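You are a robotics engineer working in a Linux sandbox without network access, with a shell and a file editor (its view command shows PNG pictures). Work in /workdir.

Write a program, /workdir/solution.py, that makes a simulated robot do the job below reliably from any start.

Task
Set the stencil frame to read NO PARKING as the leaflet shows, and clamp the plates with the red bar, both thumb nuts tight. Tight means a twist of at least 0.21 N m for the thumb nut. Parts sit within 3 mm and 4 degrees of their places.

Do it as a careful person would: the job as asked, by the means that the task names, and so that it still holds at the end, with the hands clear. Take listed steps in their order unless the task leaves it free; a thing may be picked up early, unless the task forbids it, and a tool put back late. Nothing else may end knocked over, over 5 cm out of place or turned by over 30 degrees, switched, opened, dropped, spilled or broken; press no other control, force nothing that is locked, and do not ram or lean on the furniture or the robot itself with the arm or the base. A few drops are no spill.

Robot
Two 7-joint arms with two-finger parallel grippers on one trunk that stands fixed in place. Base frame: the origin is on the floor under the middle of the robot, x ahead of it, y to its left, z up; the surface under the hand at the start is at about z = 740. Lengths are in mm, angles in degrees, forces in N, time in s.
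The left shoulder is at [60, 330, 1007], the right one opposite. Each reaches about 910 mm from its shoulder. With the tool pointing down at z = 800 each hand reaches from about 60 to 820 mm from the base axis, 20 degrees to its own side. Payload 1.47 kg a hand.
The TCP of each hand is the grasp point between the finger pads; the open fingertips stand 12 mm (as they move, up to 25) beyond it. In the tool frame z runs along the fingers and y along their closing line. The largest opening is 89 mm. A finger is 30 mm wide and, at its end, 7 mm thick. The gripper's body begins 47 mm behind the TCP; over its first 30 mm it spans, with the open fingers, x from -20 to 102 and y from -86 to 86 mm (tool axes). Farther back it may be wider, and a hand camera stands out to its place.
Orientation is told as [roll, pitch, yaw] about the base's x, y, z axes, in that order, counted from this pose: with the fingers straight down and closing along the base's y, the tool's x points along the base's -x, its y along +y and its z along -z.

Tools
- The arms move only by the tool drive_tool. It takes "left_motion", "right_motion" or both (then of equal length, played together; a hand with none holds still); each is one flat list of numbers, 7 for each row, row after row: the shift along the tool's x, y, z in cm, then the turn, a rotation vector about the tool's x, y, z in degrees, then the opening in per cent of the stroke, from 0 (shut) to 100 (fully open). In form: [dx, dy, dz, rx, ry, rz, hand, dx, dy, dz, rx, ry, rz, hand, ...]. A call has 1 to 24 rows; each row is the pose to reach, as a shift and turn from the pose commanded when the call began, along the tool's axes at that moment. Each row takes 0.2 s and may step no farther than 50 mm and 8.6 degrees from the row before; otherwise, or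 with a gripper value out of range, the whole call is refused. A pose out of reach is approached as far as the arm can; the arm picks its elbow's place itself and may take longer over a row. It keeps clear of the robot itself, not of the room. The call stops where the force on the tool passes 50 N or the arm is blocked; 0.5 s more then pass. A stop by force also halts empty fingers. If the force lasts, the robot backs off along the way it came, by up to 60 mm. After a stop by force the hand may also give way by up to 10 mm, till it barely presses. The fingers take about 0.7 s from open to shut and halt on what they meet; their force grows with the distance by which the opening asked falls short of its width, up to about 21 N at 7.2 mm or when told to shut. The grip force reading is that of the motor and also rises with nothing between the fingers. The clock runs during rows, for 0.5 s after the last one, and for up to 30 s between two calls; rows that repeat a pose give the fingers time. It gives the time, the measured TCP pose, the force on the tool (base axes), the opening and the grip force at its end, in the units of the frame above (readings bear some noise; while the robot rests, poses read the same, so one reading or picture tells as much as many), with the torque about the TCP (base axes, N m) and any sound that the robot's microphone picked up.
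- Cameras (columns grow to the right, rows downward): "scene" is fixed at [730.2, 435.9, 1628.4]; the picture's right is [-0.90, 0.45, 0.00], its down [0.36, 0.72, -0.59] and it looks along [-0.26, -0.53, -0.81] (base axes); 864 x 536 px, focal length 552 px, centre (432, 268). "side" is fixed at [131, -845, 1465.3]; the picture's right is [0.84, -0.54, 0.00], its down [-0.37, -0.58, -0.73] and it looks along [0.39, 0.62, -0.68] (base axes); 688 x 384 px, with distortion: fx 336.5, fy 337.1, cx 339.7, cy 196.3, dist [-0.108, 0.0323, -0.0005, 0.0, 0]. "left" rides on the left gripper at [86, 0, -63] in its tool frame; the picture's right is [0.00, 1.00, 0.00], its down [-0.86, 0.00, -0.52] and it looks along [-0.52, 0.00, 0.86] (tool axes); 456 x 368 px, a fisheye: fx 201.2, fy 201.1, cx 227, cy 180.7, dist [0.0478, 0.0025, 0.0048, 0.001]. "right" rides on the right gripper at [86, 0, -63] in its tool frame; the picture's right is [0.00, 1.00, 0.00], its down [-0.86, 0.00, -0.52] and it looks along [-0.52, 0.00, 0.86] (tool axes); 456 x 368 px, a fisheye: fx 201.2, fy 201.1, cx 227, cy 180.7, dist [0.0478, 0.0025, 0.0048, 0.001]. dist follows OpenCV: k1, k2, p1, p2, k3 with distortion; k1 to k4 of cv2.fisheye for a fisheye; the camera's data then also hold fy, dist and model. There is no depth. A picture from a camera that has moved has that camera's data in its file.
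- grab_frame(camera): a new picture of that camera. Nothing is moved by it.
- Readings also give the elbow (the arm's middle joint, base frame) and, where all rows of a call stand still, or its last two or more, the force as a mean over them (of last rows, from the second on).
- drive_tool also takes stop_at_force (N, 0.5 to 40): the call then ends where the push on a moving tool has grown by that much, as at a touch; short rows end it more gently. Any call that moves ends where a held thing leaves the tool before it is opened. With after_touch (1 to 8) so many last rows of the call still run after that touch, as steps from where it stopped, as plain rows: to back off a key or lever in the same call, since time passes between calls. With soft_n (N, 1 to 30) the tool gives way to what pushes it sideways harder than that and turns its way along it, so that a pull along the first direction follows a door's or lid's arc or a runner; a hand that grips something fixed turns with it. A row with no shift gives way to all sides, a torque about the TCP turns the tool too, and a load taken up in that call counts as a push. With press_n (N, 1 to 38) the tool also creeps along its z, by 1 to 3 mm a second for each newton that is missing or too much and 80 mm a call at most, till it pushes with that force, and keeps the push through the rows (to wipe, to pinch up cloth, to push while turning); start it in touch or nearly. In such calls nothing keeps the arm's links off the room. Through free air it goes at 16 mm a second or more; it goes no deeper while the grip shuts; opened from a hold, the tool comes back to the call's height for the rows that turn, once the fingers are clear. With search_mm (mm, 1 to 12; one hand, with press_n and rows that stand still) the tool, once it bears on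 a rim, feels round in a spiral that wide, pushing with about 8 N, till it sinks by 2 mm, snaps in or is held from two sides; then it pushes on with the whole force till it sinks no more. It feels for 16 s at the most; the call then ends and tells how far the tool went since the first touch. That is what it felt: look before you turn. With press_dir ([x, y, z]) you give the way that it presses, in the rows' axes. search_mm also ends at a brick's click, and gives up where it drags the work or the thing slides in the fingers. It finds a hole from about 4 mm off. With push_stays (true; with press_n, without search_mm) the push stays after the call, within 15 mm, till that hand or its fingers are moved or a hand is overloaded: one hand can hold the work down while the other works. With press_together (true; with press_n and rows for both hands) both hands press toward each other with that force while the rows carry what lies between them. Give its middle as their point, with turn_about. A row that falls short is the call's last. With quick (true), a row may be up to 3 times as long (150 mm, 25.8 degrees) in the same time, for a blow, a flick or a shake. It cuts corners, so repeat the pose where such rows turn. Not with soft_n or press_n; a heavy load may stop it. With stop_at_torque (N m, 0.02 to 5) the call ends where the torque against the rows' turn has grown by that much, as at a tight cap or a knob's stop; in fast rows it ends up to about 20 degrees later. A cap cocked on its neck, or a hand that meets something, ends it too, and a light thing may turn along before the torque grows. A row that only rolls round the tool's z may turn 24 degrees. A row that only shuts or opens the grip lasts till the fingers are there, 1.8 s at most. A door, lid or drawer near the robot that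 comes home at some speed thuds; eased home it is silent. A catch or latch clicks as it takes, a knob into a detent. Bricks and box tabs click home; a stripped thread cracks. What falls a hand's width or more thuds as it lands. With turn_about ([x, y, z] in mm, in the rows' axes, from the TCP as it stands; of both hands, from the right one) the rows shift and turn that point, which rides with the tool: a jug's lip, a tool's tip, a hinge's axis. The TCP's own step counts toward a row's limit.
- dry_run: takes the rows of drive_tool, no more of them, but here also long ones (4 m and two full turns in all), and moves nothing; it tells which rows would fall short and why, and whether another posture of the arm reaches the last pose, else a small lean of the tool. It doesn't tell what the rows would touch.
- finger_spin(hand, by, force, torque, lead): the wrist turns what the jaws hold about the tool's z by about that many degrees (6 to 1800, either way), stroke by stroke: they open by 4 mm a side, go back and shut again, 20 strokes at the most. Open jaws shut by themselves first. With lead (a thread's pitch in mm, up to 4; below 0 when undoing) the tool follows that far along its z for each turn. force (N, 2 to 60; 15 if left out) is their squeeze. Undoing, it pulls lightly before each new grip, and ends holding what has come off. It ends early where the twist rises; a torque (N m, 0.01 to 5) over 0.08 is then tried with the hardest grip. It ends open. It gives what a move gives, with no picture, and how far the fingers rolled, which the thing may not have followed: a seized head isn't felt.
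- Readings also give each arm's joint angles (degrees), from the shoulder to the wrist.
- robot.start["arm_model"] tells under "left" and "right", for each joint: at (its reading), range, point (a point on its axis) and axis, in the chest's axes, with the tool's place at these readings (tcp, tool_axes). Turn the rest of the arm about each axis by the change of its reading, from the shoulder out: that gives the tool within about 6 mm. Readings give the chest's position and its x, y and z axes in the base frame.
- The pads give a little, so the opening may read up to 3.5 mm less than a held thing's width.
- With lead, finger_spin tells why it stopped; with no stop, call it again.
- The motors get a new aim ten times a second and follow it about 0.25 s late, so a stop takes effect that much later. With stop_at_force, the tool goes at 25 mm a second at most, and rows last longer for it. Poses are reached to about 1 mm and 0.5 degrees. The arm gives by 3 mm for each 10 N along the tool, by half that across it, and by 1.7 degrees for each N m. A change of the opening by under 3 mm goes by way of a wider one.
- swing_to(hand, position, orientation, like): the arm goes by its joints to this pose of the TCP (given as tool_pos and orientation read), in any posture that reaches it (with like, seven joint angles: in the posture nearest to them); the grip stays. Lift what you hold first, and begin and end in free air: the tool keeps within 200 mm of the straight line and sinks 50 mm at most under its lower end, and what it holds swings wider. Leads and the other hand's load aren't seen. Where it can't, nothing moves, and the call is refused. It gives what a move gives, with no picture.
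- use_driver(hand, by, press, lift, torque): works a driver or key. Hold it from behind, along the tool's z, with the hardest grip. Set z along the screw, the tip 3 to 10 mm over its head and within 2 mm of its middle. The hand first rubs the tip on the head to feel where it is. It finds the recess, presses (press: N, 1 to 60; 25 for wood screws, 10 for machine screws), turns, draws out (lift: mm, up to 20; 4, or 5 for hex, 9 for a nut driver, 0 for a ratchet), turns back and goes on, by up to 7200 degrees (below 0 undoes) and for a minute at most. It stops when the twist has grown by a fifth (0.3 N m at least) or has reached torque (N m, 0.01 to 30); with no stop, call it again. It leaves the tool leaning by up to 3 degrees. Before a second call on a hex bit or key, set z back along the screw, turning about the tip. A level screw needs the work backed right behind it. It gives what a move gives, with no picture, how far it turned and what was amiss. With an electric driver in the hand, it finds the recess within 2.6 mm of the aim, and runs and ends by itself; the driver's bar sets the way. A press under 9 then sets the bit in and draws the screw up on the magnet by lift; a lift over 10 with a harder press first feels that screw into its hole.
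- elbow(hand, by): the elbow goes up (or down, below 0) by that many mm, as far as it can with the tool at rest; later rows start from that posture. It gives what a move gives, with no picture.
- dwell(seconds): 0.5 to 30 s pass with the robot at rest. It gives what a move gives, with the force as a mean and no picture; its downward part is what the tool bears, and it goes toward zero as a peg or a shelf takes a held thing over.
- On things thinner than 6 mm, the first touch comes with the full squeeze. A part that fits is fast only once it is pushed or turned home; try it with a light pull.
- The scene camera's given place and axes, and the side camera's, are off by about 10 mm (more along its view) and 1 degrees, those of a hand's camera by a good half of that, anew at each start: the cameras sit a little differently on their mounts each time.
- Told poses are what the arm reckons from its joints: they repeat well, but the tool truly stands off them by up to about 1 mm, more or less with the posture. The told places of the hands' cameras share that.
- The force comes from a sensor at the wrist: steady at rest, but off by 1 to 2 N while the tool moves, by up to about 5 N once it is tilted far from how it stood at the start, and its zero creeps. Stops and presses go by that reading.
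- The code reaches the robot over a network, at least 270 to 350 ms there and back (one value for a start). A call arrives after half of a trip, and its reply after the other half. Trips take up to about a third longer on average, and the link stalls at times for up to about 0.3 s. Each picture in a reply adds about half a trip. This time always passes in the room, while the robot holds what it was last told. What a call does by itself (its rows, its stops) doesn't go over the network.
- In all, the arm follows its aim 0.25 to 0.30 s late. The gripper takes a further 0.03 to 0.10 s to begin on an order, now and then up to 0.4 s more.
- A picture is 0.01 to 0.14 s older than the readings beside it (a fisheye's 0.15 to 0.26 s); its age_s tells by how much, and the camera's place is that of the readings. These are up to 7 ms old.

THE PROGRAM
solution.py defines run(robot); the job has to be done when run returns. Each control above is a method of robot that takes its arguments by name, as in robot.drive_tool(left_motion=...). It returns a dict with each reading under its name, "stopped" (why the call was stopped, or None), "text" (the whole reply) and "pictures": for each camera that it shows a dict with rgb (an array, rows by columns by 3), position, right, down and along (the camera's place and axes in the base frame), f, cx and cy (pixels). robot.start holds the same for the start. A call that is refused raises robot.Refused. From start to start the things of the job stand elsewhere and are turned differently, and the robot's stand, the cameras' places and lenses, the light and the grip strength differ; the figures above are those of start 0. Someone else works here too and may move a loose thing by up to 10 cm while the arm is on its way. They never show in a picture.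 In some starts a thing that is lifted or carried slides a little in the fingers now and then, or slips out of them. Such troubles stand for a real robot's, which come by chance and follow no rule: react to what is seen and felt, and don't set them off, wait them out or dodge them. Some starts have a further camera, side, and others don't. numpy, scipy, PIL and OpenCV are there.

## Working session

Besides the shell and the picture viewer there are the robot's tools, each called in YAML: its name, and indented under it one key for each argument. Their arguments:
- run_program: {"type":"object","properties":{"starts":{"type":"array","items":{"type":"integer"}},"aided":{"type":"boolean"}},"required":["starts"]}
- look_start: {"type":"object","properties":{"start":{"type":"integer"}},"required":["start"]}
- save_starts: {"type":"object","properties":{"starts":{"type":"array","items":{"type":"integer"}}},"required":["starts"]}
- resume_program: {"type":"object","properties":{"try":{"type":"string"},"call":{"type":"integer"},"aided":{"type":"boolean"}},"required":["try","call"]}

Start 0 reads:
clock: 0.0
left_tool_pos: [452.6, 95.5, 999.0]
left_orientation: [0.0, -0.1, -0.3]
left_wrist_force: [0.0, 0.0, 0.0]
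left_torque: [0.0, 0.0, 0.0]
left_opening: 88.8
left_finger_force: 0.0
left_joint angles: [26.9, -3.5, 3.8, 115.6, 0.2, 67.9, -149.6]
left_elbow: [89.2, 310.9, 1303.0]
right_tool_pos: [391.1, -247.2, 1050.4]
right_orientation: [0.0, 0.0, -0.1]
right_wrist_force: [0.0, 0.0, 0.0]
right_torque: [0.0, 0.0, 0.0]
right_opening: 88.8
right_finger_force: 0.1
right_joint angles: [74.5, -41.5, -43.3, 127.2, -27.1, 86.1, -138.7]
right_elbow: [50.2, -499.1, 1252.0]
chest position: [-0.0, 0.2, 1006.9]
chest axes: [[1.0, -0.0004, 0.0], [0.0004, 1.0, 0.0], [0.0, 0.0, 1.0]]
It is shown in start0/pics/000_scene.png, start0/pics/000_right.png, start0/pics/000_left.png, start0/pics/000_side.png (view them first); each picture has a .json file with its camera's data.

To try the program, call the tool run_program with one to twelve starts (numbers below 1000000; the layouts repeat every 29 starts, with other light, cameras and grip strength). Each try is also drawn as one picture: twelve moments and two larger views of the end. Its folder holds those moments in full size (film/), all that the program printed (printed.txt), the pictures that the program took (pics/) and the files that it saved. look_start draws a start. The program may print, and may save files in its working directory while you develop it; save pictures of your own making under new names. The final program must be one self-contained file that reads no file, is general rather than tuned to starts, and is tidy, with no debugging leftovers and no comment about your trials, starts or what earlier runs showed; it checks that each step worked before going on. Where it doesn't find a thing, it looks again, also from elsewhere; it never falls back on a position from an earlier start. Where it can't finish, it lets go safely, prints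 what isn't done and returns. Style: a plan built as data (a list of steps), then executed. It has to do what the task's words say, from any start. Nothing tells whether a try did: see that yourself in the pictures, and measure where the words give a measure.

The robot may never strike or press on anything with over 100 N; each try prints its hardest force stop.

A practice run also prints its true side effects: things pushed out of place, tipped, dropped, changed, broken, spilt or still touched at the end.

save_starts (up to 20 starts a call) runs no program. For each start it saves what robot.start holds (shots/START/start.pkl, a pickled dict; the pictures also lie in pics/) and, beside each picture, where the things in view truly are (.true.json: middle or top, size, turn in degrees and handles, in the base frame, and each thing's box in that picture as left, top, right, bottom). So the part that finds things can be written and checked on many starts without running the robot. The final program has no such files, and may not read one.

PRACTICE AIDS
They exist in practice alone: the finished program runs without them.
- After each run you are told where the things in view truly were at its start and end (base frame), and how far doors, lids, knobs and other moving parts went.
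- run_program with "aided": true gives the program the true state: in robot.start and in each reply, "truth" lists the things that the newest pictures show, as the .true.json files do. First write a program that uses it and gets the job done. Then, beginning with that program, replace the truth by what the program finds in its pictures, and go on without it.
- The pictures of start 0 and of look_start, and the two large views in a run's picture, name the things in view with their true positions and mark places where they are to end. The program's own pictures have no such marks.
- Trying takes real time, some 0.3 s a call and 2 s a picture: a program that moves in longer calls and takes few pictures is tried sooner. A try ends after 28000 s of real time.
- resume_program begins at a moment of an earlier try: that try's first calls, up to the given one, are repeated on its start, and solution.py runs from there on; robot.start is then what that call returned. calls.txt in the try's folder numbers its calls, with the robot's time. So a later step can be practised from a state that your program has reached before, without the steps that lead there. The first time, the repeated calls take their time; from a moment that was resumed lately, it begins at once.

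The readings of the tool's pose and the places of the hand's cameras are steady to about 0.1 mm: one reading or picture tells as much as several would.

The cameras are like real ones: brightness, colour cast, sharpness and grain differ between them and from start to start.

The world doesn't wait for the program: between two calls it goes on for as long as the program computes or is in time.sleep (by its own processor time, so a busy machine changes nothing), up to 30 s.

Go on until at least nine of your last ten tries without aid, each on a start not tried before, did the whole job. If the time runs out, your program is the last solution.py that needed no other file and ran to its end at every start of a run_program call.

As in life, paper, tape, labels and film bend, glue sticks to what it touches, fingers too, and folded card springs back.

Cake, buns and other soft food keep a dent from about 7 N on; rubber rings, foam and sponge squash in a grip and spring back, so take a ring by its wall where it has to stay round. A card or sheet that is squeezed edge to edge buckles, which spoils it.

```bash
cd /workdir && ls -laR . | head -50 && cat start0/pics/*.json; nproc; free -g; python3 -c "import cv2, scipy, numpy; print(cv2.__version__, scipy.__version__, numpy.__version__)"; python3 --version
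```

```text
.:
total 16
drwxr-xr-x  4 agent agent 4096 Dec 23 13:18 .
drwxr-xr-x 22 root  root  4096 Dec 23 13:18 ..
drwxr-xr-x  2 agent agent 4096 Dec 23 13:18 pics
drwxr-xr-x  3 agent agent 4096 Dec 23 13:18 start0

./pics:
total 8
drwxr-xr-x 2 agent agent 4096 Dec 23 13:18 .
drwxr-xr-x 4 agent agent 4096 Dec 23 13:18 ..

./start0:
total 12
drwxr-xr-x 3 agent agent 4096 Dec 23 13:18 .
drwxr-xr-x 4 agent agent 4096 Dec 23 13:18 ..
drwxr-xr-x 2 agent agent 4096 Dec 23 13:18 pics

./start0/pics:
total 1480
drwxr-xr-x 2 agent agent   4096 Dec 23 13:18 .
drwxr-xr-x 3 agent agent   4096 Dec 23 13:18 ..
-rw-r--r-- 1 agent agent    264 Jan  1  1970 000_left.json
-rw-r--r-- 1 agent agent 263997 Jan  1  1970 000_left.png
-rw-r--r-- 1 agent agent    264 Jan  1  1970 000_right.json
-rw-r--r-- 1 agent agent 279661 Jan  1  1970 000_right.png
-rw-r--r-- 1 agent agent    194 Jan  1  1970 000_scene.json
-rw-r--r-- 1 agent agent 589283 Jan  1  1970 000_scene.png
-rw-r--r-- 1 agent agent    272 Jan  1  1970 000_side.json
-rw-r--r-- 1 agent agent 350564 Jan  1  1970 000_side.png
{"position": [366.2, 95.7, 1061.2], "right": [0.0054, 1.0, 0.0014], "down": [0.8554, -0.0054, 0.518], "along": [0.518, -0.0016, -0.8554], "f": 201.2, "cx": 227.0, "cy": 180.7, "fy": 201.1, "dist": [0.0478, 0.0025, 0.0048, 0.001], "model": "fisheye", "age_s": 0.22}{"position": [304.9, -246.6, 1113.0], "right": [0.0005, 1.0, 0.001], "down": [0.856, -0.001, 0.5171], "along": [0.5171, 0.0006, -0.856], "f": 201.2, "cx": 227.0, "cy": 180.7, "fy": 201.1, "dist": [0.0478, 0.0025, 0.0048, 0.001], "model": "fisheye", "age_s": 0.162}{"position": [730.2, 435.9, 1628.4], "right": [-0.8953, 0.4455, 0.0], "down": [0.3588, 0.721, -0.5927], "along": [-0.2641, -0.5307, -0.8054], "f": 552.5, "cx": 432.0, "cy": 268.0, "age_s": 0.02}{"position":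 [131.0, -845.0, 1465.3], "right": [0.8424, -0.5388, 0.0], "down": [-0.3678, -0.5751, -0.7307], "along": [0.3937, 0.6156, -0.6827], "f": 336.5, "cx": 339.7, "cy": 196.3, "fy": 337.1, "dist": [-0.108, 0.0323, -0.0005, 0.0, 0], "model": "radial", "age_s": 0.017}2
               total        used        free      shared  buff/cache   available
Mem:               3           0           3           0           0           3
Swap:              0           0           0
4.12.0 1.16.1 2.3.5
Python 3.13.15
```

View /workdir/start0/pics/000_scene.png

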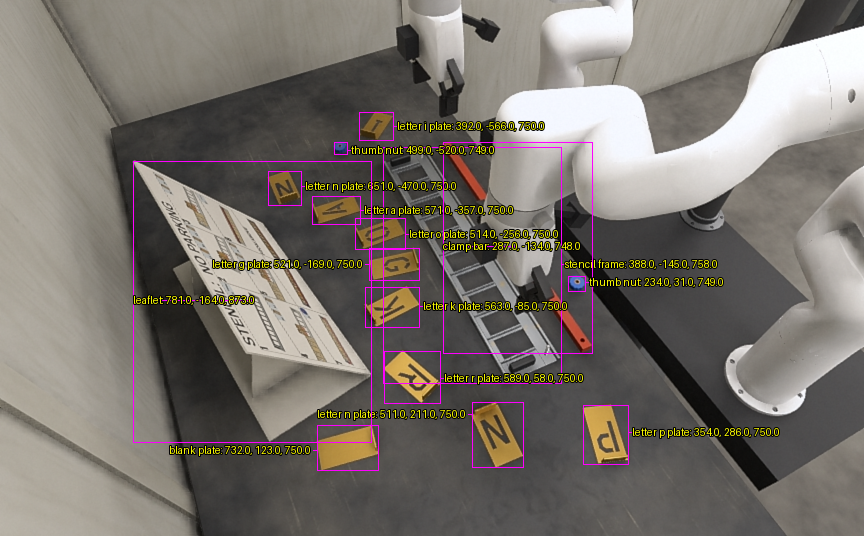

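View /workdir/start0/pics/000_right.png

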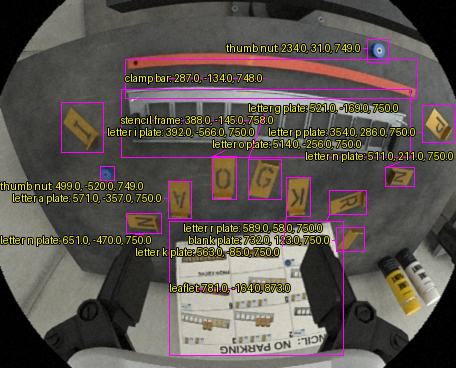

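View /workdir/start0/pics/000_left.png

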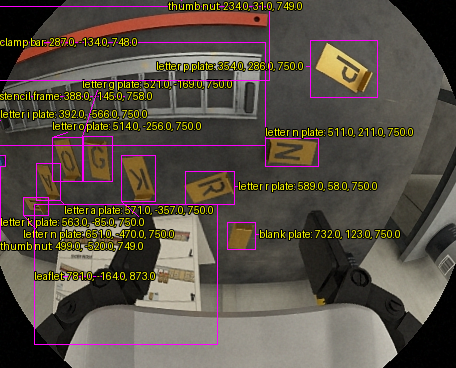

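View /workdir/start0/pics/000_side.png

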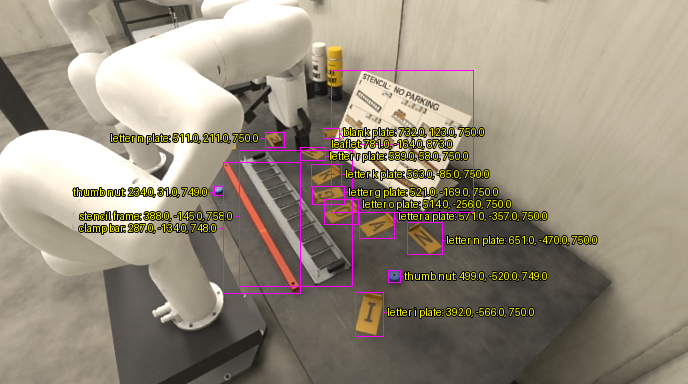

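save_starts:
  starts: [0,1,2,3,4,5,6,7,8,9,10,11,12,13,14,15,16,17,18,19]

```text
shots/0: start.pkl, pics/000_scene.true.json, pics/000_right.true.json, pics/000_left.true.json, pics/000_side.true.json
shots/1: start.pkl, pics/000_scene.true.json, pics/000_right.true.json, pics/000_left.true.json, pics/000_side.true.json
shots/2: start.pkl, pics/000_scene.true.json, pics/000_right.true.json, pics/000_left.true.json, pics/000_side.true.json
shots/3: start.pkl, pics/000_scene.true.json, pics/000_right.true.json, pics/000_left.true.json, pics/000_side.true.json
shots/4: start.pkl, pics/000_scene.true.json, pics/000_right.true.json, pics/000_left.true.json, pics/000_side.true.json
shots/5: start.pkl, pics/000_scene.true.json, pics/000_right.true.json, pics/000_left.true.json, pics/000_side.true.json
shots/6: start.pkl, pics/000_scene.true.json, pics/000_right.true.json, pics/000_left.true.json, pics/000_side.true.json
shots/7: start.pkl, pics/000_scene.true.json, pics/000_right.true.json, pics/000_left.true.json, pics/000_side.true.json
shots/8: start.pkl, pics/000_scene.true.json, pics/000_right.true.json, pics/000_left.true.json, pics/000_side.true.json
shots/9: start.pkl, pics/000_scene.true.json, pics/000_right.true.json, pics/000_left.true.json, pics/000_side.true.json
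shots/10: start.pkl, pics/000_scene.true.json, pics/000_right.true.json, pics/000_left.true.json, pics/000_side.true.json
shots/11: start.pkl, pics/000_scene.true.json, pics/000_right.true.json, pics/000_left.true.json, pics/000_side.true.json
shots/12: start.pkl, pics/000_scene.true.json, pics/000_right.true.json, pics/000_left.true.json, pics/000_side.true.json
shots/13: start.pkl, pics/000_scene.true.json, pics/000_right.true.json, pics/000_left.true.json, pics/000_side.true.json
shots/14: start.pkl, pics/000_scene.true.json, pics/000_right.true.json, pics/000_left.true.json, pics/000_side.true.json
shots/15: start.pkl, pics/000_scene.true.json, pics/000_right.true.json, pics/000_left.true.json, pics/000_side.true.json
shots/16: start.pkl, pics/000_scene.true.json, pics/000_right.true.json, pics/000_left.true.json, pics/000_side.true.json
shots/17: start.pkl, pics/000_scene.true.json, pics/000_right.true.json, pics/000_left.true.json, pics/000_side.true.json
shots/18: start.pkl, pics/000_scene.true.json, pics/000_right.true.json, pics/000_left.true.json, pics/000_side.true.json
shots/19: start.pkl, pics/000_scene.true.json, pics/000_right.true.json, pics/000_left.true.json, pics/000_side.true.json
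```

```bash
cd /workdir && ls -R shots/0 && cat shots/0/pics/000_scene.true.json | python3 -m json.tool --compact; python3 -c "
import pickle
d=pickle.load(open('shots/0/start.pkl','rb'))
for k,v in d.items():
    if k=='pictures':
        for c,p in v.items():
            print(c,{a:(b if a!='rgb' else b.shape) for a,b in p.items()})
    else: print(k,':',v)
"
```

```text
shots/0:
pics
start.pkl

shots/0/pics:
000_left.json
000_left.png
000_left.true.json
000_right.json
000_right.png
000_right.true.json
000_scene.json
000_scene.png
000_scene.true.json
000_side.json
000_side.png
000_side.true.json
{"time_s":0.0,"things":[{"name":"stencil frame","centre":[388.0,-145.0,758.0],"size":[578.0,106.0,36.0],"yaw":-92.0,"tilt":0,"foot_top_z":[740.0,776.0],"box":[383,147,561,383]},{"name":"letter n plate","centre":[511.0,211.0,750.0],"size":[47.0,90.0,20.0],"yaw":176.0,"tilt":0,"foot_top_z":[740.0,760.0],"handles":[[508.0,168.0,753.0]],"box":[472,402,523,467]},{"name":"letter o plate","centre":[514.0,-256.0,750.0],"size":[47.0,90.0,20.0],"yaw":-91.0,"tilt":0,"foot_top_z":[740.0,760.0],"handles":[[557.0,-257.0,753.0]],"box":[355,218,405,249]},{"name":"blank plate","centre":[732.0,123.0,750.0],"size":[47.0,90.0,20.0],"yaw":80.0,"tilt":0,"foot_top_z":[740.0,760.0],"handles":[[689.0,131.0,753.0]],"box":[317,425,378,470]},{"name":"letter p plate","centre":[354.0,286.0,750.0],"size":[47.0,90.0,20.0],"yaw":-20.0,"tilt":0,"foot_top_z":[740.0,760.0],"handles":[[369.0,327.0,753.0]],"box":[583,405,628,464]},{"name":"letter a plate","centre":[571.0,-357.0,750.0],"size":[47.0,90.0,20.0],"yaw":-94.0,"tilt":0,"foot_top_z":[740.0,760.0],"handles":[[614.0,-360.0,753.0]],"box":[312,196,360,224]},{"name":"letter r plate","centre":[589.0,58.0,750.0],"size":[47.0,90.0,20.0],"yaw":21.0,"tilt":0,"foot_top_z":[740.0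,760.0],"handles":[[574.0,99.0,753.0]],"box":[384,351,440,403]},{"name":"letter k plate","centre":[563.0,-85.0,750.0],"size":[47.0,90.0,20.0],"yaw":-85.0,"tilt":0,"foot_top_z":[740.0,760.0],"handles":[[606.0,-82.0,753.0]],"box":[365,287,419,327]},{"name":"letter i plate","centre":[392.0,-566.0,750.0],"size":[47.0,90.0,20.0],"yaw":-48.0,"tilt":0,"foot_top_z":[740.0,760.0],"handles":[[424.0,-537.0,753.0]],"box":[359,112,393,140]},{"name":"letter n plate","centre":[651.0,-470.0,750.0],"size":[47.0,90.0,20.0],"yaw":-1.0,"tilt":0,"foot_top_z":[740.0,760.0],"handles":[[652.0,-426.0,753.0]],"box":[268,171,301,205]},{"name":"letter g plate","centre":[521.0,-169.0,750.0],"size":[47.0,90.0,20.0],"yaw":78.0,"tilt":0,"foot_top_z":[740.0,760.0],"handles":[[479.0,-161.0,753.0]],"box":[369,248,419,280]},{"name":"clamp bar","centre":[287.0,-134.0,748.0],"size":[572.0,18.0,16.0],"yaw":-92.0,"tilt":0,"foot_top_z":[740.0,756.0],"box":[443,142,592,353]},{"name":"thumb nut","centre":[234.0,31.0,749.0],"size":[28.0,28.0,18.0],"yaw":154.0,"tilt":0,"foot_top_z":[740.0,758.0],"box":[568,276,585,291]},{"name":"thumb nut","centre":[499.0,-520.0,749.0],"size":[28.0,28.0,18.0],"yaw":-150.0,"tilt":0,"foot_top_z":[740.0,758.0],"box":[334,142,347,154]},{"name":"leaflet","centre":[781.0,-164.0,873.0],"size":[420.0,193.0,265.0],"yaw":-80.0,"tilt":0,"foot_top_z":[740.0,1005.0],"box":[133,161,371,442]}]}
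stopped : None
text : clock: 0.0
left_tool_pos: [452.6, 95.5, 999.0]
left_orientation: [0.0, -0.1, -0.3]
left_wrist_force: [0.0, 0.0, 0.0]
left_torque: [0.0, 0.0, 0.0]
left_opening: 88.8
left_finger_force: 0.0
left_joint angles: [26.9, -3.5, 3.8, 115.6, 0.2, 67.9, -149.6]
left_elbow: [89.2, 310.9, 1303.0]
right_tool_pos: [391.1, -247.2, 1050.4]
right_orientation: [0.0, 0.0, -0.1]
right_wrist_force: [0.0, 0.0, 0.0]
right_torque: [0.0, 0.0, 0.0]
right_opening: 88.8
right_finger_force: 0.1
right_joint angles: [74.5, -41.5, -43.3, 127.2, -27.1, 86.1, -138.7]
right_elbow: [50.2, -499.1, 1252.0]
chest position: [-0.0, 0.2, 1006.9]
chest axes: [[1.0, -0.0004, 0.0], [0.0004, 1.0, 0.0], [0.0, 0.0, 1.0]]
clock : 0.0
left_tool_pos : [452.6, 95.5, 999.0]
left_orientation : [0.0, -0.1, -0.3]
left_wrist_force : [0.0, 0.0, 0.0]
left_torque : [0.0, 0.0, 0.0]
left_opening : 88.8
left_finger_force : 0.0
left_joint angles : [26.9, -3.5, 3.8, 115.6, 0.2, 67.9, -149.6]
left_elbow : [89.2, 310.9, 1303.0]
right_tool_pos : [391.1, -247.2, 1050.4]
right_orientation : [0.0, 0.0, -0.1]
right_wrist_force : [0.0, 0.0, 0.0]
right_torque : [0.0, 0.0, 0.0]
right_opening : 88.8
right_finger_force : 0.1
right_joint angles : [74.5, -41.5, -43.3, 127.2, -27.1, 86.1, -138.7]
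right_elbow : [50.2, -499.1, 1252.0]
chest position : [-0.0, 0.2, 1006.9]
chest axes : [[1.0, -0.0004, 0.0], [0.0004, 1.0, 0.0], [0.0, 0.0, 1.0]]
scene {'position': array([ 730.2,  435.9, 1628.4]), 'right': array([-0.8953,  0.4455,  0.    ]), 'down': array([ 0.3588,  0.721 , -0.5927]), 'along': array([-0.2641, -0.5307, -0.8054]), 'f': 552.5, 'cx': 432.0, 'cy': 268.0, 'age_s': 0.02, 'rgb': (536, 864, 3)}
right {'position': array([ 304.9, -246.6, 1113. ]), 'right': array([5.e-04, 1.e+00, 1.e-03]), 'down': array([ 0.856 , -0.001 ,  0.5171]), 'along': array([ 5.171e-01,  6.000e-04, -8.560e-01]), 'f': 201.2, 'cx': 227.0, 'cy': 180.7, 'fy': 201.1, 'dist': array([0.0478, 0.0025, 0.0048, 0.001 ]), 'model': 'fisheye', 'age_s': 0.162, 'rgb': (368, 456, 3)}
left {'position': array([ 366.2,   95.7, 1061.2]), 'right': array([0.0054, 1.    , 0.0014]), 'down': array([ 0.8554, -0.0054,  0.518 ]), 'along': array([ 0.518 , -0.0016, -0.8554]), 'f': 201.2, 'cx': 227.0, 'cy': 180.7, 'fy': 201.1, 'dist': array([0.0478, 0.0025, 0.0048, 0.001 ]), 'model': 'fisheye', 'age_s': 0.22, 'rgb': (368, 456, 3)}
side {'position': array([ 131. , -845. , 1465.3]), 'right': array([ 0.8424, -0.5388,  0.    ]), 'down': array([-0.3678, -0.5751, -0.7307]), 'along': array([ 0.3937,  0.6156, -0.6827]), 'f': 336.5, 'cx': 339.7, 'cy': 196.3, 'fy': 337.1, 'dist': array([-0.108 ,  0.0323, -0.0005,  0.    ,  0.    ]), 'model': 'radial', 'age_s': 0.017, 'rgb': (384, 688, 3)}
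arm_model : {'left': {'at': [26.92, -3.55, 3.85, 115.62, 0.18, 67.85, -149.63], 'range': [[-175.0, 175.0], [-116.0, 118.0], [-175.0, 175.0], [-3.0, 181.0], [-175.0, 175.0], [-95.0, 178.0], [-175.0, 175.0]], 'point': [[60.0, 330.0, 0.0], [60.0, 330.0, 0.0], [43.8, 338.2, 292.4], [88.9, 311.4, 295.7], [386.7, 134.4, 238.7], [386.7, 134.4, 238.7], [452.2, 95.6, 141.8]], 'axis': [[0.0, 0.0, -1.0], [0.4528, 0.8916, 0.0], [0.0552, -0.028, -0.9981], [0.5115, 0.8593, 0.0042], [-0.797, 0.4726, 0.3759], [0.5105, 0.8599, 0.0013], [-0.0016, -0.0005, 1.0]], 'slides': [False, False, False, False, False, False, False], 'tcp': [452.5, 95.7, -8.0], 'tool_axes': [[-1.0, 0.0057, -0.0016], [0.0057, 1.0, 0.0005], [0.0016, 0.0005, -1.0]]}, 'right': {'at': [74.53, -41.51, -43.34, 127.17, -27.13, 86.07, -138.68], 'range': [[-175.0, 175.0], [-116.0, 118.0], [-175.0, 175.0], [-3.0, 181.0], [-175.0, 175.0], [-95.0, 178.0], [-175.0, 175.0]], 'point': [[60.0, -330.0, 0.0], [60.0, -330.0, 0.0], [8.2, -517.2, 219.4], [50.5, -499.2, 244.7], [334.2, -297.2, 290.1], [334.2, -297.2, 290.1], [391.3, -247.0, 193.1]], 'axis': [[0.0, 0.0, 1.0], [-0.9638, 0.2668, 0.0], [-0.1768, -0.6388, 0.7488], [-0.5638, 0.6893, 0.4549], [0.7497, 0.6583, -0.0683], [-0.6598, 0.7514, 0.0], [0.0001, 0.0001, -1.0]], 'slides': [False, False, False, False, False, False, False], 'tcp': [391.3, -247.0, 43.3], 'tool_axes': [[-1.0, 0.0005, -0.0001], [0.0005, 1.0, 0.0001], [0.0001, 0.0001, -1.0]]}}
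```

save_starts:
  starts: [20,21,22,23,24,25,26,27,28]

```text
shots/20: start.pkl, pics/000_scene.true.json, pics/000_right.true.json, pics/000_left.true.json, pics/000_side.true.json
shots/21: start.pkl, pics/000_scene.true.json, pics/000_right.true.json, pics/000_left.true.json, pics/000_side.true.json
shots/22: start.pkl, pics/000_scene.true.json, pics/000_right.true.json, pics/000_left.true.json, pics/000_side.true.json
shots/23: start.pkl, pics/000_scene.true.json, pics/000_right.true.json, pics/000_left.true.json, pics/000_side.true.json
shots/24: start.pkl, pics/000_scene.true.json, pics/000_right.true.json, pics/000_left.true.json, pics/000_side.true.json
shots/25: start.pkl, pics/000_scene.true.json, pics/000_right.true.json, pics/000_left.true.json, pics/000_side.true.json
shots/26: start.pkl, pics/000_scene.true.json, pics/000_right.true.json, pics/000_left.true.json, pics/000_side.true.json
shots/27: start.pkl, pics/000_scene.true.json, pics/000_right.true.json, pics/000_left.true.json, pics/000_side.true.json
shots/28: start.pkl, pics/000_scene.true.json, pics/000_right.true.json, pics/000_left.true.json, pics/000_side.true.json
```

```bash
cd /workdir && mkdir -p v && python3 -c "
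import pickle,json,cv2,numpy as np
for s in range(29):
    d=pickle.load(open(f'shots/{s}/start.pkl','rb'))
    T={}
    import glob
    for f in glob.glob(f'shots/{s}/pics/*.true.json'):
        for t in json.load(open(f))['things']:
            T[(t['name'],tuple(t['centre']))]=t
    print(s,list(d['pictures']),d['left_tool_pos'],d['right_tool_pos'],d['chest position'], d['pictures']['scene']['position'], d['pictures']['left']['f'], d['pictures']['left']['rgb'].shape)
    print('   ','; '.join(f\"{t['name'].replace('letter ','').replace(' plate','')} {t['centre'][0]:.0f},{t['centre'][1]:.0f},{t['centre'][2]:.0f} y{t['yaw']:.0f}\" for k,t in sorted(T.items())))
    print('   ',{ (t['name'].split()[-1],tuple(t['size'])) for t in T.values()})
"
python3 -c "
import pickle,cv2,numpy as np
d=pickle.load(open('/workdir/shots/0/start.pkl','rb'))
for c in d['pictures']:
    cv2.imwrite(f'/workdir/v/s0_{c}.png',cv2.resize(d['pictures'][c]['rgb'][:,:,::-1],None,fx=2 if c=='scene' else 3,fy=2 if c=='scene' else 3,interpolation=cv2.INTER_CUBIC))
"
```

```text
0 ['scene', 'right', 'left', 'side'] [452.6, 95.5, 999.0] [391.1, -247.2, 1050.4] [-0.0, 0.2, 1006.9] [ 730.2  435.9 1628.4] 201.2 (368, 456, 3)
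    blank 732,123,750 y80; clamp bar 287,-134,748 y-92; leaflet 781,-164,873 y-80; a 571,-357,750 y-94; g 521,-169,750 y78; i 392,-566,750 y-48; k 563,-85,750 y-85; n 511,211,750 y176; n 651,-470,750 y-1; o 514,-256,750 y-91; p 354,286,750 y-20; r 589,58,750 y21; stencil frame 388,-145,758 y-92; thumb nut 234,31,749 y154; thumb nut 499,-520,749 y-150
    {('nut', (28.0, 28.0, 18.0)), ('bar', (572.0, 18.0, 16.0)), ('frame', (578.0, 106.0, 36.0)), ('leaflet', (420.0, 193.0, 265.0)), ('plate', (47.0, 90.0, 20.0))}
1 ['scene', 'right', 'left', 'side'] [448.4, 115.0, 992.7] [416.6, -201.0, 1041.7] [0.1, 0.2, 1007.0] [ 210.5 -838.1 1458.6] 201.2 (368, 456, 3)
    blank 663,45,750 y-100; clamp bar 413,-13,748 y-95; a 708,-356,750 y-99; g 668,-137,750 y-13; i 417,-446,750 y-77; k 644,-44,750 y-85; n 643,-516,750 y134; n 710,159,750 y-59; o 655,-238,750 y-76; p 514,268,750 y-91; r 692,289,750 y98; stencil frame 523,-93,758 y-91; thumb nut 328,-72,749 y-119; thumb nut 436,-530,749 y-41
    {('bar', (572.0, 18.0, 16.0)), ('nut', (28.0, 28.0, 18.0)), ('plate', (47.0, 90.0, 20.0)), ('frame', (578.0, 106.0, 36.0))}
2 ['scene', 'right', 'left', 'side'] [368.9, 279.4, 1077.1] [387.8, -55.0, 1085.3] [0.2, 0.0, 1006.9] [  52.3 -682.  1469.2] 201.2 (368, 456, 3)
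    blank 659,89,750 y-95; clamp bar 378,-1,748 y-86; a 403,-433,750 y-176; g 671,-4,750 y54; i 511,-463,750 y127; k 692,-209,750 y139; n 646,239,750 y-107; n 789,-332,750 y-29; o 668,-105,750 y-87; p 379,344,750 y72; r 758,394,750 y-102; stencil frame 524,24,758 y-90; thumb nut 528,423,749 y-28; thumb nut 628,-336,749 y52
    {('bar', (572.0, 18.0, 16.0)), ('nut', (28.0, 28.0, 18.0)), ('plate', (47.0, 90.0, 20.0)), ('frame', (578.0, 106.0, 36.0))}
3 ['scene', 'right', 'left', 'side'] [412.1, 210.6, 1041.9] [437.4, -151.8, 1033.4] [0.0, -0.0, 1007.1] [  38.9 -746.5 1369.2] 201.2 (368, 456, 3)
    blank 287,64,750 y3; clamp bar 353,4,748 y-88; leaflet 823,-149,873 y-89; a 609,-263,750 y-98; g 608,-134,750 y123; i 522,-421,750 y-85; k 600,111,750 y18; n 643,-381,750 y-89; n 728,154,750 y-15; o 628,-27,750 y-127; p 368,413,750 y-140; r 527,320,750 y164; stencil frame 456,-68,758 y-91; thumb nut 301,245,749 y-147; thumb nut 303,-446,749 y-46
    {('nut', (28.0, 28.0, 18.0)), ('bar', (572.0, 18.0, 16.0)), ('frame', (578.0, 106.0, 36.0)), ('leaflet', (420.0, 193.0, 265.0)), ('plate', (47.0, 90.0, 20.0))}
4 ['scene', 'right', 'left', 'side'] [446.8, 121.4, 1043.6] [424.8, -266.2, 1054.1] [-0.1, -0.3, 1007.2] [ 824.1  378.4 1679.2] 201.2 (368, 456, 3)
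    blank 654,-28,750 y-59; clamp bar 421,-73,748 y-90; a 686,-439,750 y-92; g 643,-202,750 y-89; i 385,-485,750 y119; k 655,-123,750 y-81; n 520,331,750 y-108; n 631,-562,750 y-42; o 661,-313,750 y-93; p 663,228,750 y-114; r 692,85,750 y-54; stencil frame 516,-124,758 y-88; thumb nut 350,3,749 y-17; thumb nut 539,-605,749 y150
    {('bar', (572.0, 18.0, 16.0)), ('nut', (28.0, 28.0, 18.0)), ('plate', (47.0, 90.0, 20.0)), ('frame', (578.0, 106.0, 36.0))}
5 ['scene', 'right', 'left', 'side'] [422.3, 189.2, 1064.6] [397.5, -236.7, 1085.6] [0.1, 0.0, 1006.9] [ 281.3 1231.2 1854.2] 201.2 (368, 456, 3)
    blank 699,25,750 y-61; clamp bar 444,-77,748 y-89; a 716,-400,750 y-73; g 727,-200,750 y-101; i 621,-548,750 y-122; k 721,-86,750 y-100; n 716,148,750 y73; n 816,-427,750 y164; o 725,-298,750 y-75; p 576,263,750 y35; r 701,261,750 y166; stencil frame 560,-144,758 y-89; thumb nut 396,-284,749 y75; thumb nut 498,222,749 y156
    {('bar', (572.0, 18.0, 16.0)), ('nut', (28.0, 28.0, 18.0)), ('plate', (47.0, 90.0, 20.0)), ('frame', (578.0, 106.0, 36.0))}
6 ['scene', 'right', 'left', 'side'] [406.6, 219.9, 1074.5] [452.5, -96.9, 1054.7] [0.0, -0.0, 1007.0] [ 186.9 -614.2 1526.3] 201.2 (368, 456, 3)
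    blank 685,186,750 y-84; clamp bar 383,75,748 y-97; a 679,-178,750 y-86; g 680,26,750 y84; i 404,-375,750 y-37; k 655,109,750 y-98; n 635,270,750 y-108; n 728,-302,750 y77; o 655,-93,750 y-81; p 564,438,750 y-165; r 796,326,750 y-24; stencil frame 514,36,758 y-90; thumb nut 606,-289,749 y118; thumb nut 649,441,749 y-85
    {('bar', (572.0, 18.0, 16.0)), ('nut', (28.0, 28.0, 18.0)), ('plate', (47.0, 90.0, 20.0)), ('frame', (578.0, 106.0, 36.0))}
7 ['scene', 'right', 'left', 'side'] [376.5, 107.9, 1064.8] [426.4, -180.2, 1071.4] [0.1, 0.1, 1006.9] [ 685.6  470.9 1619.5] 201.2 (368, 456, 3)
    blank 564,47,750 y-84; clamp bar 272,-129,748 y82; leaflet 777,-216,873 y-92; a 588,-350,750 y111; g 562,-147,750 y-122; i 340,-552,750 y-97; k 540,-44,750 y61; n 525,-458,750 y-145; n 570,114,750 y-90; o 530,-270,750 y92; p 373,304,750 y-60; r 558,291,750 y17; stencil frame 408,-100,758 y-90; thumb nut 294,-470,749 y112; thumb nut 617,185,749 y-112
    {('nut', (28.0, 28.0, 18.0)), ('bar', (572.0, 18.0, 16.0)), ('frame', (578.0, 106.0, 36.0)), ('leaflet', (420.0, 193.0, 265.0)), ('plate', (47.0, 90.0, 20.0))}
8 ['scene', 'right', 'left', 'side'] [445.5, 283.8, 1076.9] [434.0, -161.0, 1059.1] [-0.2, 0.0, 1007.0] [ 214.6 -700.4 1433.8] 201.2 (368, 456, 3)
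    blank 668,209,750 y-116; clamp bar 329,117,748 y90; a 722,-339,750 y-145; g 633,-39,750 y112; i 485,-398,750 y12; k 617,63,750 y-93; n 539,458,750 y-29; n 629,-354,750 y-172; o 654,-144,750 y97; p 511,353,750 y-89; r 655,315,750 y37; stencil frame 491,16,758 y-89; thumb nut 384,75,749 y128; thumb nut 650,-213,749 y12
    {('bar', (572.0, 18.0, 16.0)), ('nut', (28.0, 28.0, 18.0)), ('plate', (47.0, 90.0, 20.0)), ('frame', (578.0, 106.0, 36.0))}
9 ['scene', 'right', 'left', 'side'] [419.9, 195.3, 1058.0] [490.5, -95.8, 996.6] [0.1, 0.0, 1006.9] [ 904.8 -467.6 1691.7] 201.2 (368, 456, 3)
    blank 665,325,750 y72; clamp bar 361,-24,748 y93; leaflet 831,19,873 y-83; a 724,-318,750 y-115; g 611,-70,750 y-82; i 395,-464,750 y24; k 635,5,750 y-87; n 641,92,750 y-105; n 764,-442,750 y82; o 606,-221,750 y-74; p 422,360,750 y-2; r 629,209,750 y-111; stencil frame 471,-35,758 y-87; thumb nut 486,-407,749 y-153; thumb nut 513,419,749 y32
    {('nut', (28.0, 28.0, 18.0)), ('bar', (572.0, 18.0, 16.0)), ('frame', (578.0, 106.0, 36.0)), ('leaflet', (420.0, 193.0, 265.0)), ('plate', (47.0, 90.0, 20.0))}
10 ['scene', 'right', 'left', 'side'] [491.9, 298.8, 989.1] [456.9, -659.9, 1007.5] [0.2, -0.1, 1007.1] [ 759.9  606.9 1596.5] 201.2 (368, 456, 3)
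    blank 728,106,750 y-94; clamp bar 454,-56,748 y-93; a 841,-387,750 y22; g 736,-104,750 y-90; i 522,-448,750 y-105; k 757,1,750 y175; n 692,-349,750 y-88; n 736,187,750 y-94; o 723,-223,750 y54; p 774,325,750 y143; r 592,325,750 y-168; stencil frame 565,-68,758 y-89; thumb nut 486,270,749 y32; thumb nut 681,-411,749 y-129
    {('bar', (572.0, 18.0, 16.0)), ('nut', (28.0, 28.0, 18.0)), ('plate', (47.0, 90.0, 20.0)), ('frame', (578.0, 106.0, 36.0))}
11 ['scene', 'right', 'left', 'side'] [394.5, 242.2, 1079.4] [488.3, -111.8, 1030.8] [-0.0, 0.0, 1007.1] [ 473.1  855.  1415.9] 201.2 (368, 456, 3)
    blank 666,194,750 y-65; clamp bar 394,128,748 y-92; leaflet 878,-13,873 y-103; a 546,-318,750 y125; g 656,11,750 y-112; i 739,-315,750 y-58; k 673,109,750 y-98; n 526,-433,750 y115; n 666,292,750 y-111; o 652,-144,750 y-36; p 557,480,750 y41; r 680,429,750 y-30; stencil frame 512,73,758 y-88; thumb nut 389,-230,749 y7; thumb nut 505,398,749 y-95
    {('nut', (28.0, 28.0, 18.0)), ('bar', (572.0, 18.0, 16.0)), ('frame', (578.0, 106.0, 36.0)), ('leaflet', (420.0, 193.0, 265.0)), ('plate', (47.0, 90.0, 20.0))}
12 ['scene', 'right', 'left', 'side'] [566.1, 332.2, 1027.5] [446.8, -119.4, 1034.2] [0.2, 0.0, 1006.9] [-219.3  442.5 1422.6] 201.2 (368, 456, 3)
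    blank 589,136,750 y-88; clamp bar 282,-32,748 y88; leaflet 792,-21,873 y-80; a 564,-184,750 y-67; g 571,-54,750 y52; i 565,-376,750 y86; k 530,35,750 y-85; n 539,-291,750 y-86; n 542,241,750 y-99; o 690,-362,750 y-20; p 334,354,750 y-163; r 659,330,750 y41; line paint can 888,520,855 y-70; stencil frame 398,-43,758 y-92; thumb nut 303,-469,749 y174; thumb nut 629,242,749 y-58
    {('nut', (28.0, 28.0, 18.0)), ('bar', (572.0, 18.0, 16.0)), ('frame', (578.0, 106.0, 36.0)), ('leaflet', (420.0, 193.0, 265.0)), ('can', (66.0, 66.0, 230.0)), ('plate', (47.0, 90.0, 20.0))}
13 ['scene', 'right', 'left', 'side'] [462.3, 281.1, 991.9] [458.2, -61.2, 997.9] [0.1, 0.2, 1007.0] [ 396.4 -765.8 1510.5] 201.2 (368, 456, 3)
    blank 542,184,750 y-100; clamp bar 257,-148,748 y-91; leaflet 793,8,873 y-94; a 578,-212,750 y-92; g 520,-42,750 y18; i 427,-425,750 y-33; k 557,95,750 y-113; n 570,426,750 y111; n 670,-299,750 y65; o 543,-132,750 y-90; p 365,414,750 y161; r 605,272,750 y78; stencil frame 413,34,758 y-90; thumb nut 302,294,749 y67; thumb nut 347,-419,749 y87
    {('nut', (28.0, 28.0, 18.0)), ('bar', (572.0, 18.0, 16.0)), ('frame', (578.0, 106.0, 36.0)), ('leaflet', (420.0, 193.0, 265.0)), ('plate', (47.0, 90.0, 20.0))}
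14 ['scene', 'right', 'left', 'side'] [479.4, 235.4, 1005.0] [435.4, -156.9, 1038.4] [-0.1, -0.1, 1006.9] [ 193.6 -809.7 1427.8] 201.2 (368, 456, 3)
    blank 696,84,750 y-97; clamp bar 393,-85,748 y-92; a 670,-399,750 y164; g 650,-85,750 y-66; i 526,-495,750 y-14; k 638,11,750 y-94; n 704,174,750 y-95; n 771,-333,750 y75; o 646,-264,750 y-170; p 527,311,750 y-76; r 695,291,750 y-174; stencil frame 503,-63,758 y-86; thumb nut 339,-196,749 y-31; thumb nut 348,318,749 y20
    {('bar', (572.0, 18.0, 16.0)), ('nut', (28.0, 28.0, 18.0)), ('plate', (47.0, 90.0, 20.0)), ('frame', (578.0, 106.0, 36.0))}
15 ['scene', 'right', 'left', 'side'] [488.1, 217.0, 1001.3] [443.1, -133.9, 1006.3] [0.1, 0.0, 1006.9] [  56.3 -696.  1428.6] 201.2 (368, 456, 3)
    blank 676,111,750 y-76; clamp bar 413,-14,748 y-85; a 706,-282,750 y-24; g 709,-96,750 y53; i 492,-440,750 y-114; k 700,7,750 y-69; n 571,408,750 y-9; n 822,-384,750 y-30; o 717,-187,750 y-95; p 714,385,750 y-146; r 679,217,750 y19; stencil frame 558,-50,758 y-90; thumb nut 492,-534,749 y-45; thumb nut 529,323,749 y97
    {('bar', (572.0, 18.0, 16.0)), ('nut', (28.0, 28.0, 18.0)), ('plate', (47.0, 90.0, 20.0)), ('frame', (578.0, 106.0, 36.0))}
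16 ['scene', 'right', 'left', 'side'] [447.6, 258.0, 1070.6] [425.8, -181.3, 1081.1] [0.1, 0.0, 1007.0] [ 998.4 -751.8 1391.7] 201.2 (368, 456, 3)
    blank 658,135,750 y15; clamp bar 415,-18,748 y-88; a 765,-374,750 y53; g 663,-144,750 y-86; i 560,-386,750 y116; k 729,-12,750 y125; n 637,-508,750 y-81; n 756,167,750 y-160; o 660,-236,750 y-37; p 482,406,750 y-102; r 638,317,750 y72; stencil frame 542,-30,758 y-91; thumb nut 427,322,749 y-170; thumb nut 499,-515,749 y-114
    {('bar', (572.0, 18.0, 16.0)), ('nut', (28.0, 28.0, 18.0)), ('plate', (47.0, 90.0, 20.0)), ('frame', (578.0, 106.0, 36.0))}
17 ['scene', 'right', 'left', 'side'] [444.1, 130.3, 1044.8] [426.2, -179.7, 1049.3] [-0.0, 0.0, 1007.0] [ 286.8 -842.9 1545.6] 201.2 (368, 456, 3)
    blank 738,37,750 y0; clamp bar 428,-35,748 y-90; a 693,-366,750 y116; g 704,-127,750 y106; i 531,-579,750 y-171; k 693,-48,750 y-90; n 770,-467,750 y87; n 791,225,750 y-57; o 695,-264,750 y-110; p 545,256,750 y144; r 710,341,750 y-114; stencil frame 539,-145,758 y-94; thumb nut 450,-558,749 y-61; thumb nut 657,122,749 y43
    {('bar', (572.0, 18.0, 16.0)), ('nut', (28.0, 28.0, 18.0)), ('plate', (47.0, 90.0, 20.0)), ('frame', (578.0, 106.0, 36.0))}
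18 ['scene', 'right', 'left', 'side'] [453.1, 94.6, 981.1] [411.1, -212.3, 1075.6] [-0.1, -0.0, 1007.0] [ 741.3  351.7 1712.7] 201.2 (368, 456, 3)
    blank 589,81,750 y54; clamp bar 345,-93,748 y-91; a 575,-470,750 y-137; g 651,-185,750 y-12; i 448,-536,750 y29; k 592,-30,750 y-72; n 584,-609,750 y35; n 645,248,750 y88; o 589,-319,750 y124; p 510,212,750 y-87; r 447,314,750 y130; stencil frame 447,-143,758 y-88; thumb nut 296,86,749 y-178; thumb nut 351,-455,749 y-160
    {('bar', (572.0, 18.0, 16.0)), ('nut', (28.0, 28.0, 18.0)), ('plate', (47.0, 90.0, 20.0)), ('frame', (578.0, 106.0, 36.0))}
19 ['scene', 'right', 'left', 'side'] [456.4, 277.5, 1012.7] [397.9, -544.9, 1068.2] [0.0, 0.3, 1007.0] [  87.8 -451.9 1707.3] 201.2 (368, 456, 3)
    blank 715,286,750 y-157; clamp bar 441,-19,748 y-90; a 684,-227,750 y-58; g 719,-44,750 y-103; i 542,-413,750 y44; k 730,47,750 y-73; n 716,386,750 y-101; n 756,-381,750 y-12; o 672,-121,750 y-92; p 469,338,750 y61; r 545,500,750 y-70; stencil frame 551,-25,758 y-91; thumb nut 386,-290,749 y-27; thumb nut 611,340,749 y146
    {('bar', (572.0, 18.0, 16.0)), ('nut', (28.0, 28.0, 18.0)), ('plate', (47.0, 90.0, 20.0)), ('frame', (578.0, 106.0, 36.0))}
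20 ['scene', 'right', 'left', 'side'] [550.2, 305.0, 1019.4] [442.3, -135.6, 1055.8] [0.1, -0.1, 1007.2] [ 891.5  666.  1420.9] 201.2 (368, 456, 3)
    blank 621,165,750 y12; clamp bar 326,-7,748 y-90; leaflet 827,61,873 y-87; a 661,-411,750 y-137; g 609,-50,750 y74; i 465,-440,750 y-33; k 604,57,750 y-103; n 450,425,750 y124; n 652,-269,750 y-75; o 627,-165,750 y-94; p 321,348,750 y37; r 623,370,750 y-153; stencil frame 443,-21,758 y-86; thumb nut 279,-188,749 y32; thumb nut 459,331,749 y65
    {('nut', (28.0, 28.0, 18.0)), ('bar', (572.0, 18.0, 16.0)), ('frame', (578.0, 106.0, 36.0)), ('leaflet', (420.0, 193.0, 265.0)), ('plate', (47.0, 90.0, 20.0))}
21 ['scene', 'right', 'left', 'side'] [443.1, 134.2, 997.2] [410.5, -213.9, 1068.0] [-0.1, -0.1, 1007.0] [ 137.2  685.  1387.5] 201.2 (368, 456, 3)
    blank 534,33,750 y-77; clamp bar 274,-118,748 y-96; leaflet 725,-29,873 y-88; a 560,-312,750 y-93; g 540,-94,750 y111; i 528,-494,750 y133; k 587,242,750 y-119; n 554,130,750 y-107; n 683,-338,750 y-56; o 551,-213,750 y-78; p 459,347,750 y-114; r 337,254,750 y-108; stencil frame 402,-113,758 y-88; thumb nut 252,229,749 y121; thumb nut 330,-460,749 y150
    {('nut', (28.0, 28.0, 18.0)), ('bar', (572.0, 18.0, 16.0)), ('frame', (578.0, 106.0, 36.0)), ('leaflet', (420.0, 193.0, 265.0)), ('plate', (47.0, 90.0, 20.0))}
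22 ['scene', 'right', 'left', 'side'] [409.6, 215.7, 1063.0] [432.1, -165.8, 995.0] [0.1, -0.2, 1006.9] [ 956.7  655.  1497.9] 201.2 (368, 456, 3)
    blank 656,220,750 y-5; clamp bar 413,15,748 y-88; a 652,-301,750 y-79; g 661,-95,750 y-91; i 562,-452,750 y-17; k 729,38,750 y-91; n 419,-465,750 y-87; n 773,221,750 y108; o 680,-194,750 y-108; p 564,375,750 y91; r 744,383,750 y45; stencil frame 530,-58,758 y-91; thumb nut 458,347,749 y111; thumb nut 691,-375,749 y127
    {('bar', (572.0, 18.0, 16.0)), ('nut', (28.0, 28.0, 18.0)), ('plate', (47.0, 90.0, 20.0)), ('frame', (578.0, 106.0, 36.0))}
23 ['scene', 'right', 'left', 'side'] [428.5, 174.8, 1002.4] [490.3, -285.3, 1010.7] [-0.0, -0.0, 1006.8] [ 838.2  724.9 1858.3] 201.2 (368, 456, 3)
    blank 547,58,750 y-101; clamp bar 289,-57,748 y-89; leaflet 793,-113,873 y-83; a 600,-310,750 y-81; g 529,-144,750 y8; i 565,-406,750 y41; k 560,-35,750 y-102; n 424,-512,750 y137; n 512,311,750 y-4; o 543,-232,750 y-90; p 387,314,750 y161; r 666,207,750 y-161; stencil frame 395,-73,758 y-93; thumb nut 289,331,749 y-5; thumb nut 321,-477,749 y73
    {('nut', (28.0, 28.0, 18.0)), ('bar', (572.0, 18.0, 16.0)), ('frame', (578.0, 106.0, 36.0)), ('leaflet', (420.0, 193.0, 265.0)), ('plate', (47.0, 90.0, 20.0))}
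24 ['scene', 'right', 'left', 'side'] [457.0, 197.9, 1025.0] [503.6, -192.7, 978.1] [0.1, 0.0, 1007.0] [-444.5  526.6 1720.3] 201.2 (368, 456, 3)
    blank 548,108,750 y-108; clamp bar 286,0,748 y-89; leaflet 790,-43,873 y-79; a 570,-298,750 y-77; g 581,-88,750 y126; i 406,-429,750 y11; k 564,11,750 y-102; n 540,-416,750 y32; n 592,281,750 y-124; o 575,-211,750 y-86; p 446,402,750 y-158; r 340,381,750 y156; stencil frame 383,-2,758 y92; thumb nut 230,51,749 y101; thumb nut 314,-427,749 y-42
    {('nut', (28.0, 28.0, 18.0)), ('bar', (572.0, 18.0, 16.0)), ('frame', (578.0, 106.0, 36.0)), ('leaflet', (420.0, 193.0, 265.0)), ('plate', (47.0, 90.0, 20.0))}
25 ['scene', 'right', 'left', 'side'] [435.2, 156.0, 1030.7] [408.7, -217.0, 1050.4] [-0.1, 0.0, 1006.8] [ 741.8 -784.  1632.5] 201.2 (368, 456, 3)
    blank 643,-23,750 y-75; clamp bar 382,-151,748 y-95; a 707,-533,750 y-135; g 641,-400,750 y90; i 386,-610,750 y-81; k 628,-175,750 y-87; n 591,-538,750 y-1; n 666,75,750 y-179; o 691,-256,750 y-91; p 585,234,750 y-171; r 764,106,750 y-23; stencil frame 496,-141,758 y-89; thumb nut 432,255,749 y-53; thumb nut 516,-506,749 y111
    {('bar', (572.0, 18.0, 16.0)), ('nut', (28.0, 28.0, 18.0)), ('plate', (47.0, 90.0, 20.0)), ('frame', (578.0, 106.0, 36.0))}
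26 ['scene', 'right', 'left', 'side'] [374.1, 116.6, 1074.9] [397.1, -238.5, 1085.4] [-0.1, 0.1, 1007.1] [ 685.1 -842.5 1422.8] 201.2 (368, 456, 3)
    blank 567,59,750 y-29; clamp bar 320,-71,748 y-91; a 593,-333,750 y116; g 573,-142,750 y-171; i 579,-521,750 y78; k 553,-51,750 y-95; n 282,-432,750 y-152; n 502,336,750 y-101; o 591,-242,750 y-105; p 375,292,750 y22; r 548,219,750 y-119; stencil frame 423,-118,758 y-89; thumb nut 268,-245,749 y19; thumb nut 279,276,749 y48
    {('bar', (572.0, 18.0, 16.0)), ('nut', (28.0, 28.0, 18.0)), ('plate', (47.0, 90.0, 20.0)), ('frame', (578.0, 106.0, 36.0))}
27 ['scene', 'right', 'left', 'side'] [443.1, 133.5, 1048.1] [398.7, -235.0, 1075.0] [0.1, -0.0, 1007.1] [ 375.  -845.3 1509. ] 201.2 (368, 456, 3)
    blank 632,23,750 y-99; clamp bar 344,-58,748 y-92; a 586,-400,750 y29; g 586,-131,750 y1; i 359,-517,750 y104; k 593,-48,750 y-90; n 581,-549,750 y61; n 618,163,750 y109; o 634,-254,750 y-65; p 378,341,750 y108; r 619,285,750 y41; stencil frame 459,-114,758 y-92; thumb nut 288,78,749 y-103; thumb nut 441,-486,749 y-19
    {('bar', (572.0, 18.0, 16.0)), ('nut', (28.0, 28.0, 18.0)), ('plate', (47.0, 90.0, 20.0)), ('frame', (578.0, 106.0, 36.0))}
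28 ['scene', 'right', 'left', 'side'] [437.2, 153.0, 1053.5] [432.2, -165.5, 1057.8] [0.1, 0.1, 1007.1] [ 265.8 -791.7 1491.8] 201.2 (368, 456, 3)
    blank 699,-95,750 y-95; clamp bar 369,155,748 y91; a 674,-315,750 y97; g 647,-193,750 y-80; i 396,-481,750 y-150; k 371,-231,750 y101; n 395,-329,750 y-147; n 644,110,750 y-92; o 647,-472,750 y-1; p 508,272,750 y175; r 667,252,750 y-104; stencil frame 517,-124,758 y-89; thumb nut 422,227,749 y-144; thumb nut 512,-467,749 y-131
    {('bar', (572.0, 18.0, 16.0)), ('nut', (28.0, 28.0, 18.0)), ('plate', (47.0, 90.0, 20.0)), ('frame', (578.0, 106.0, 36.0))}
```

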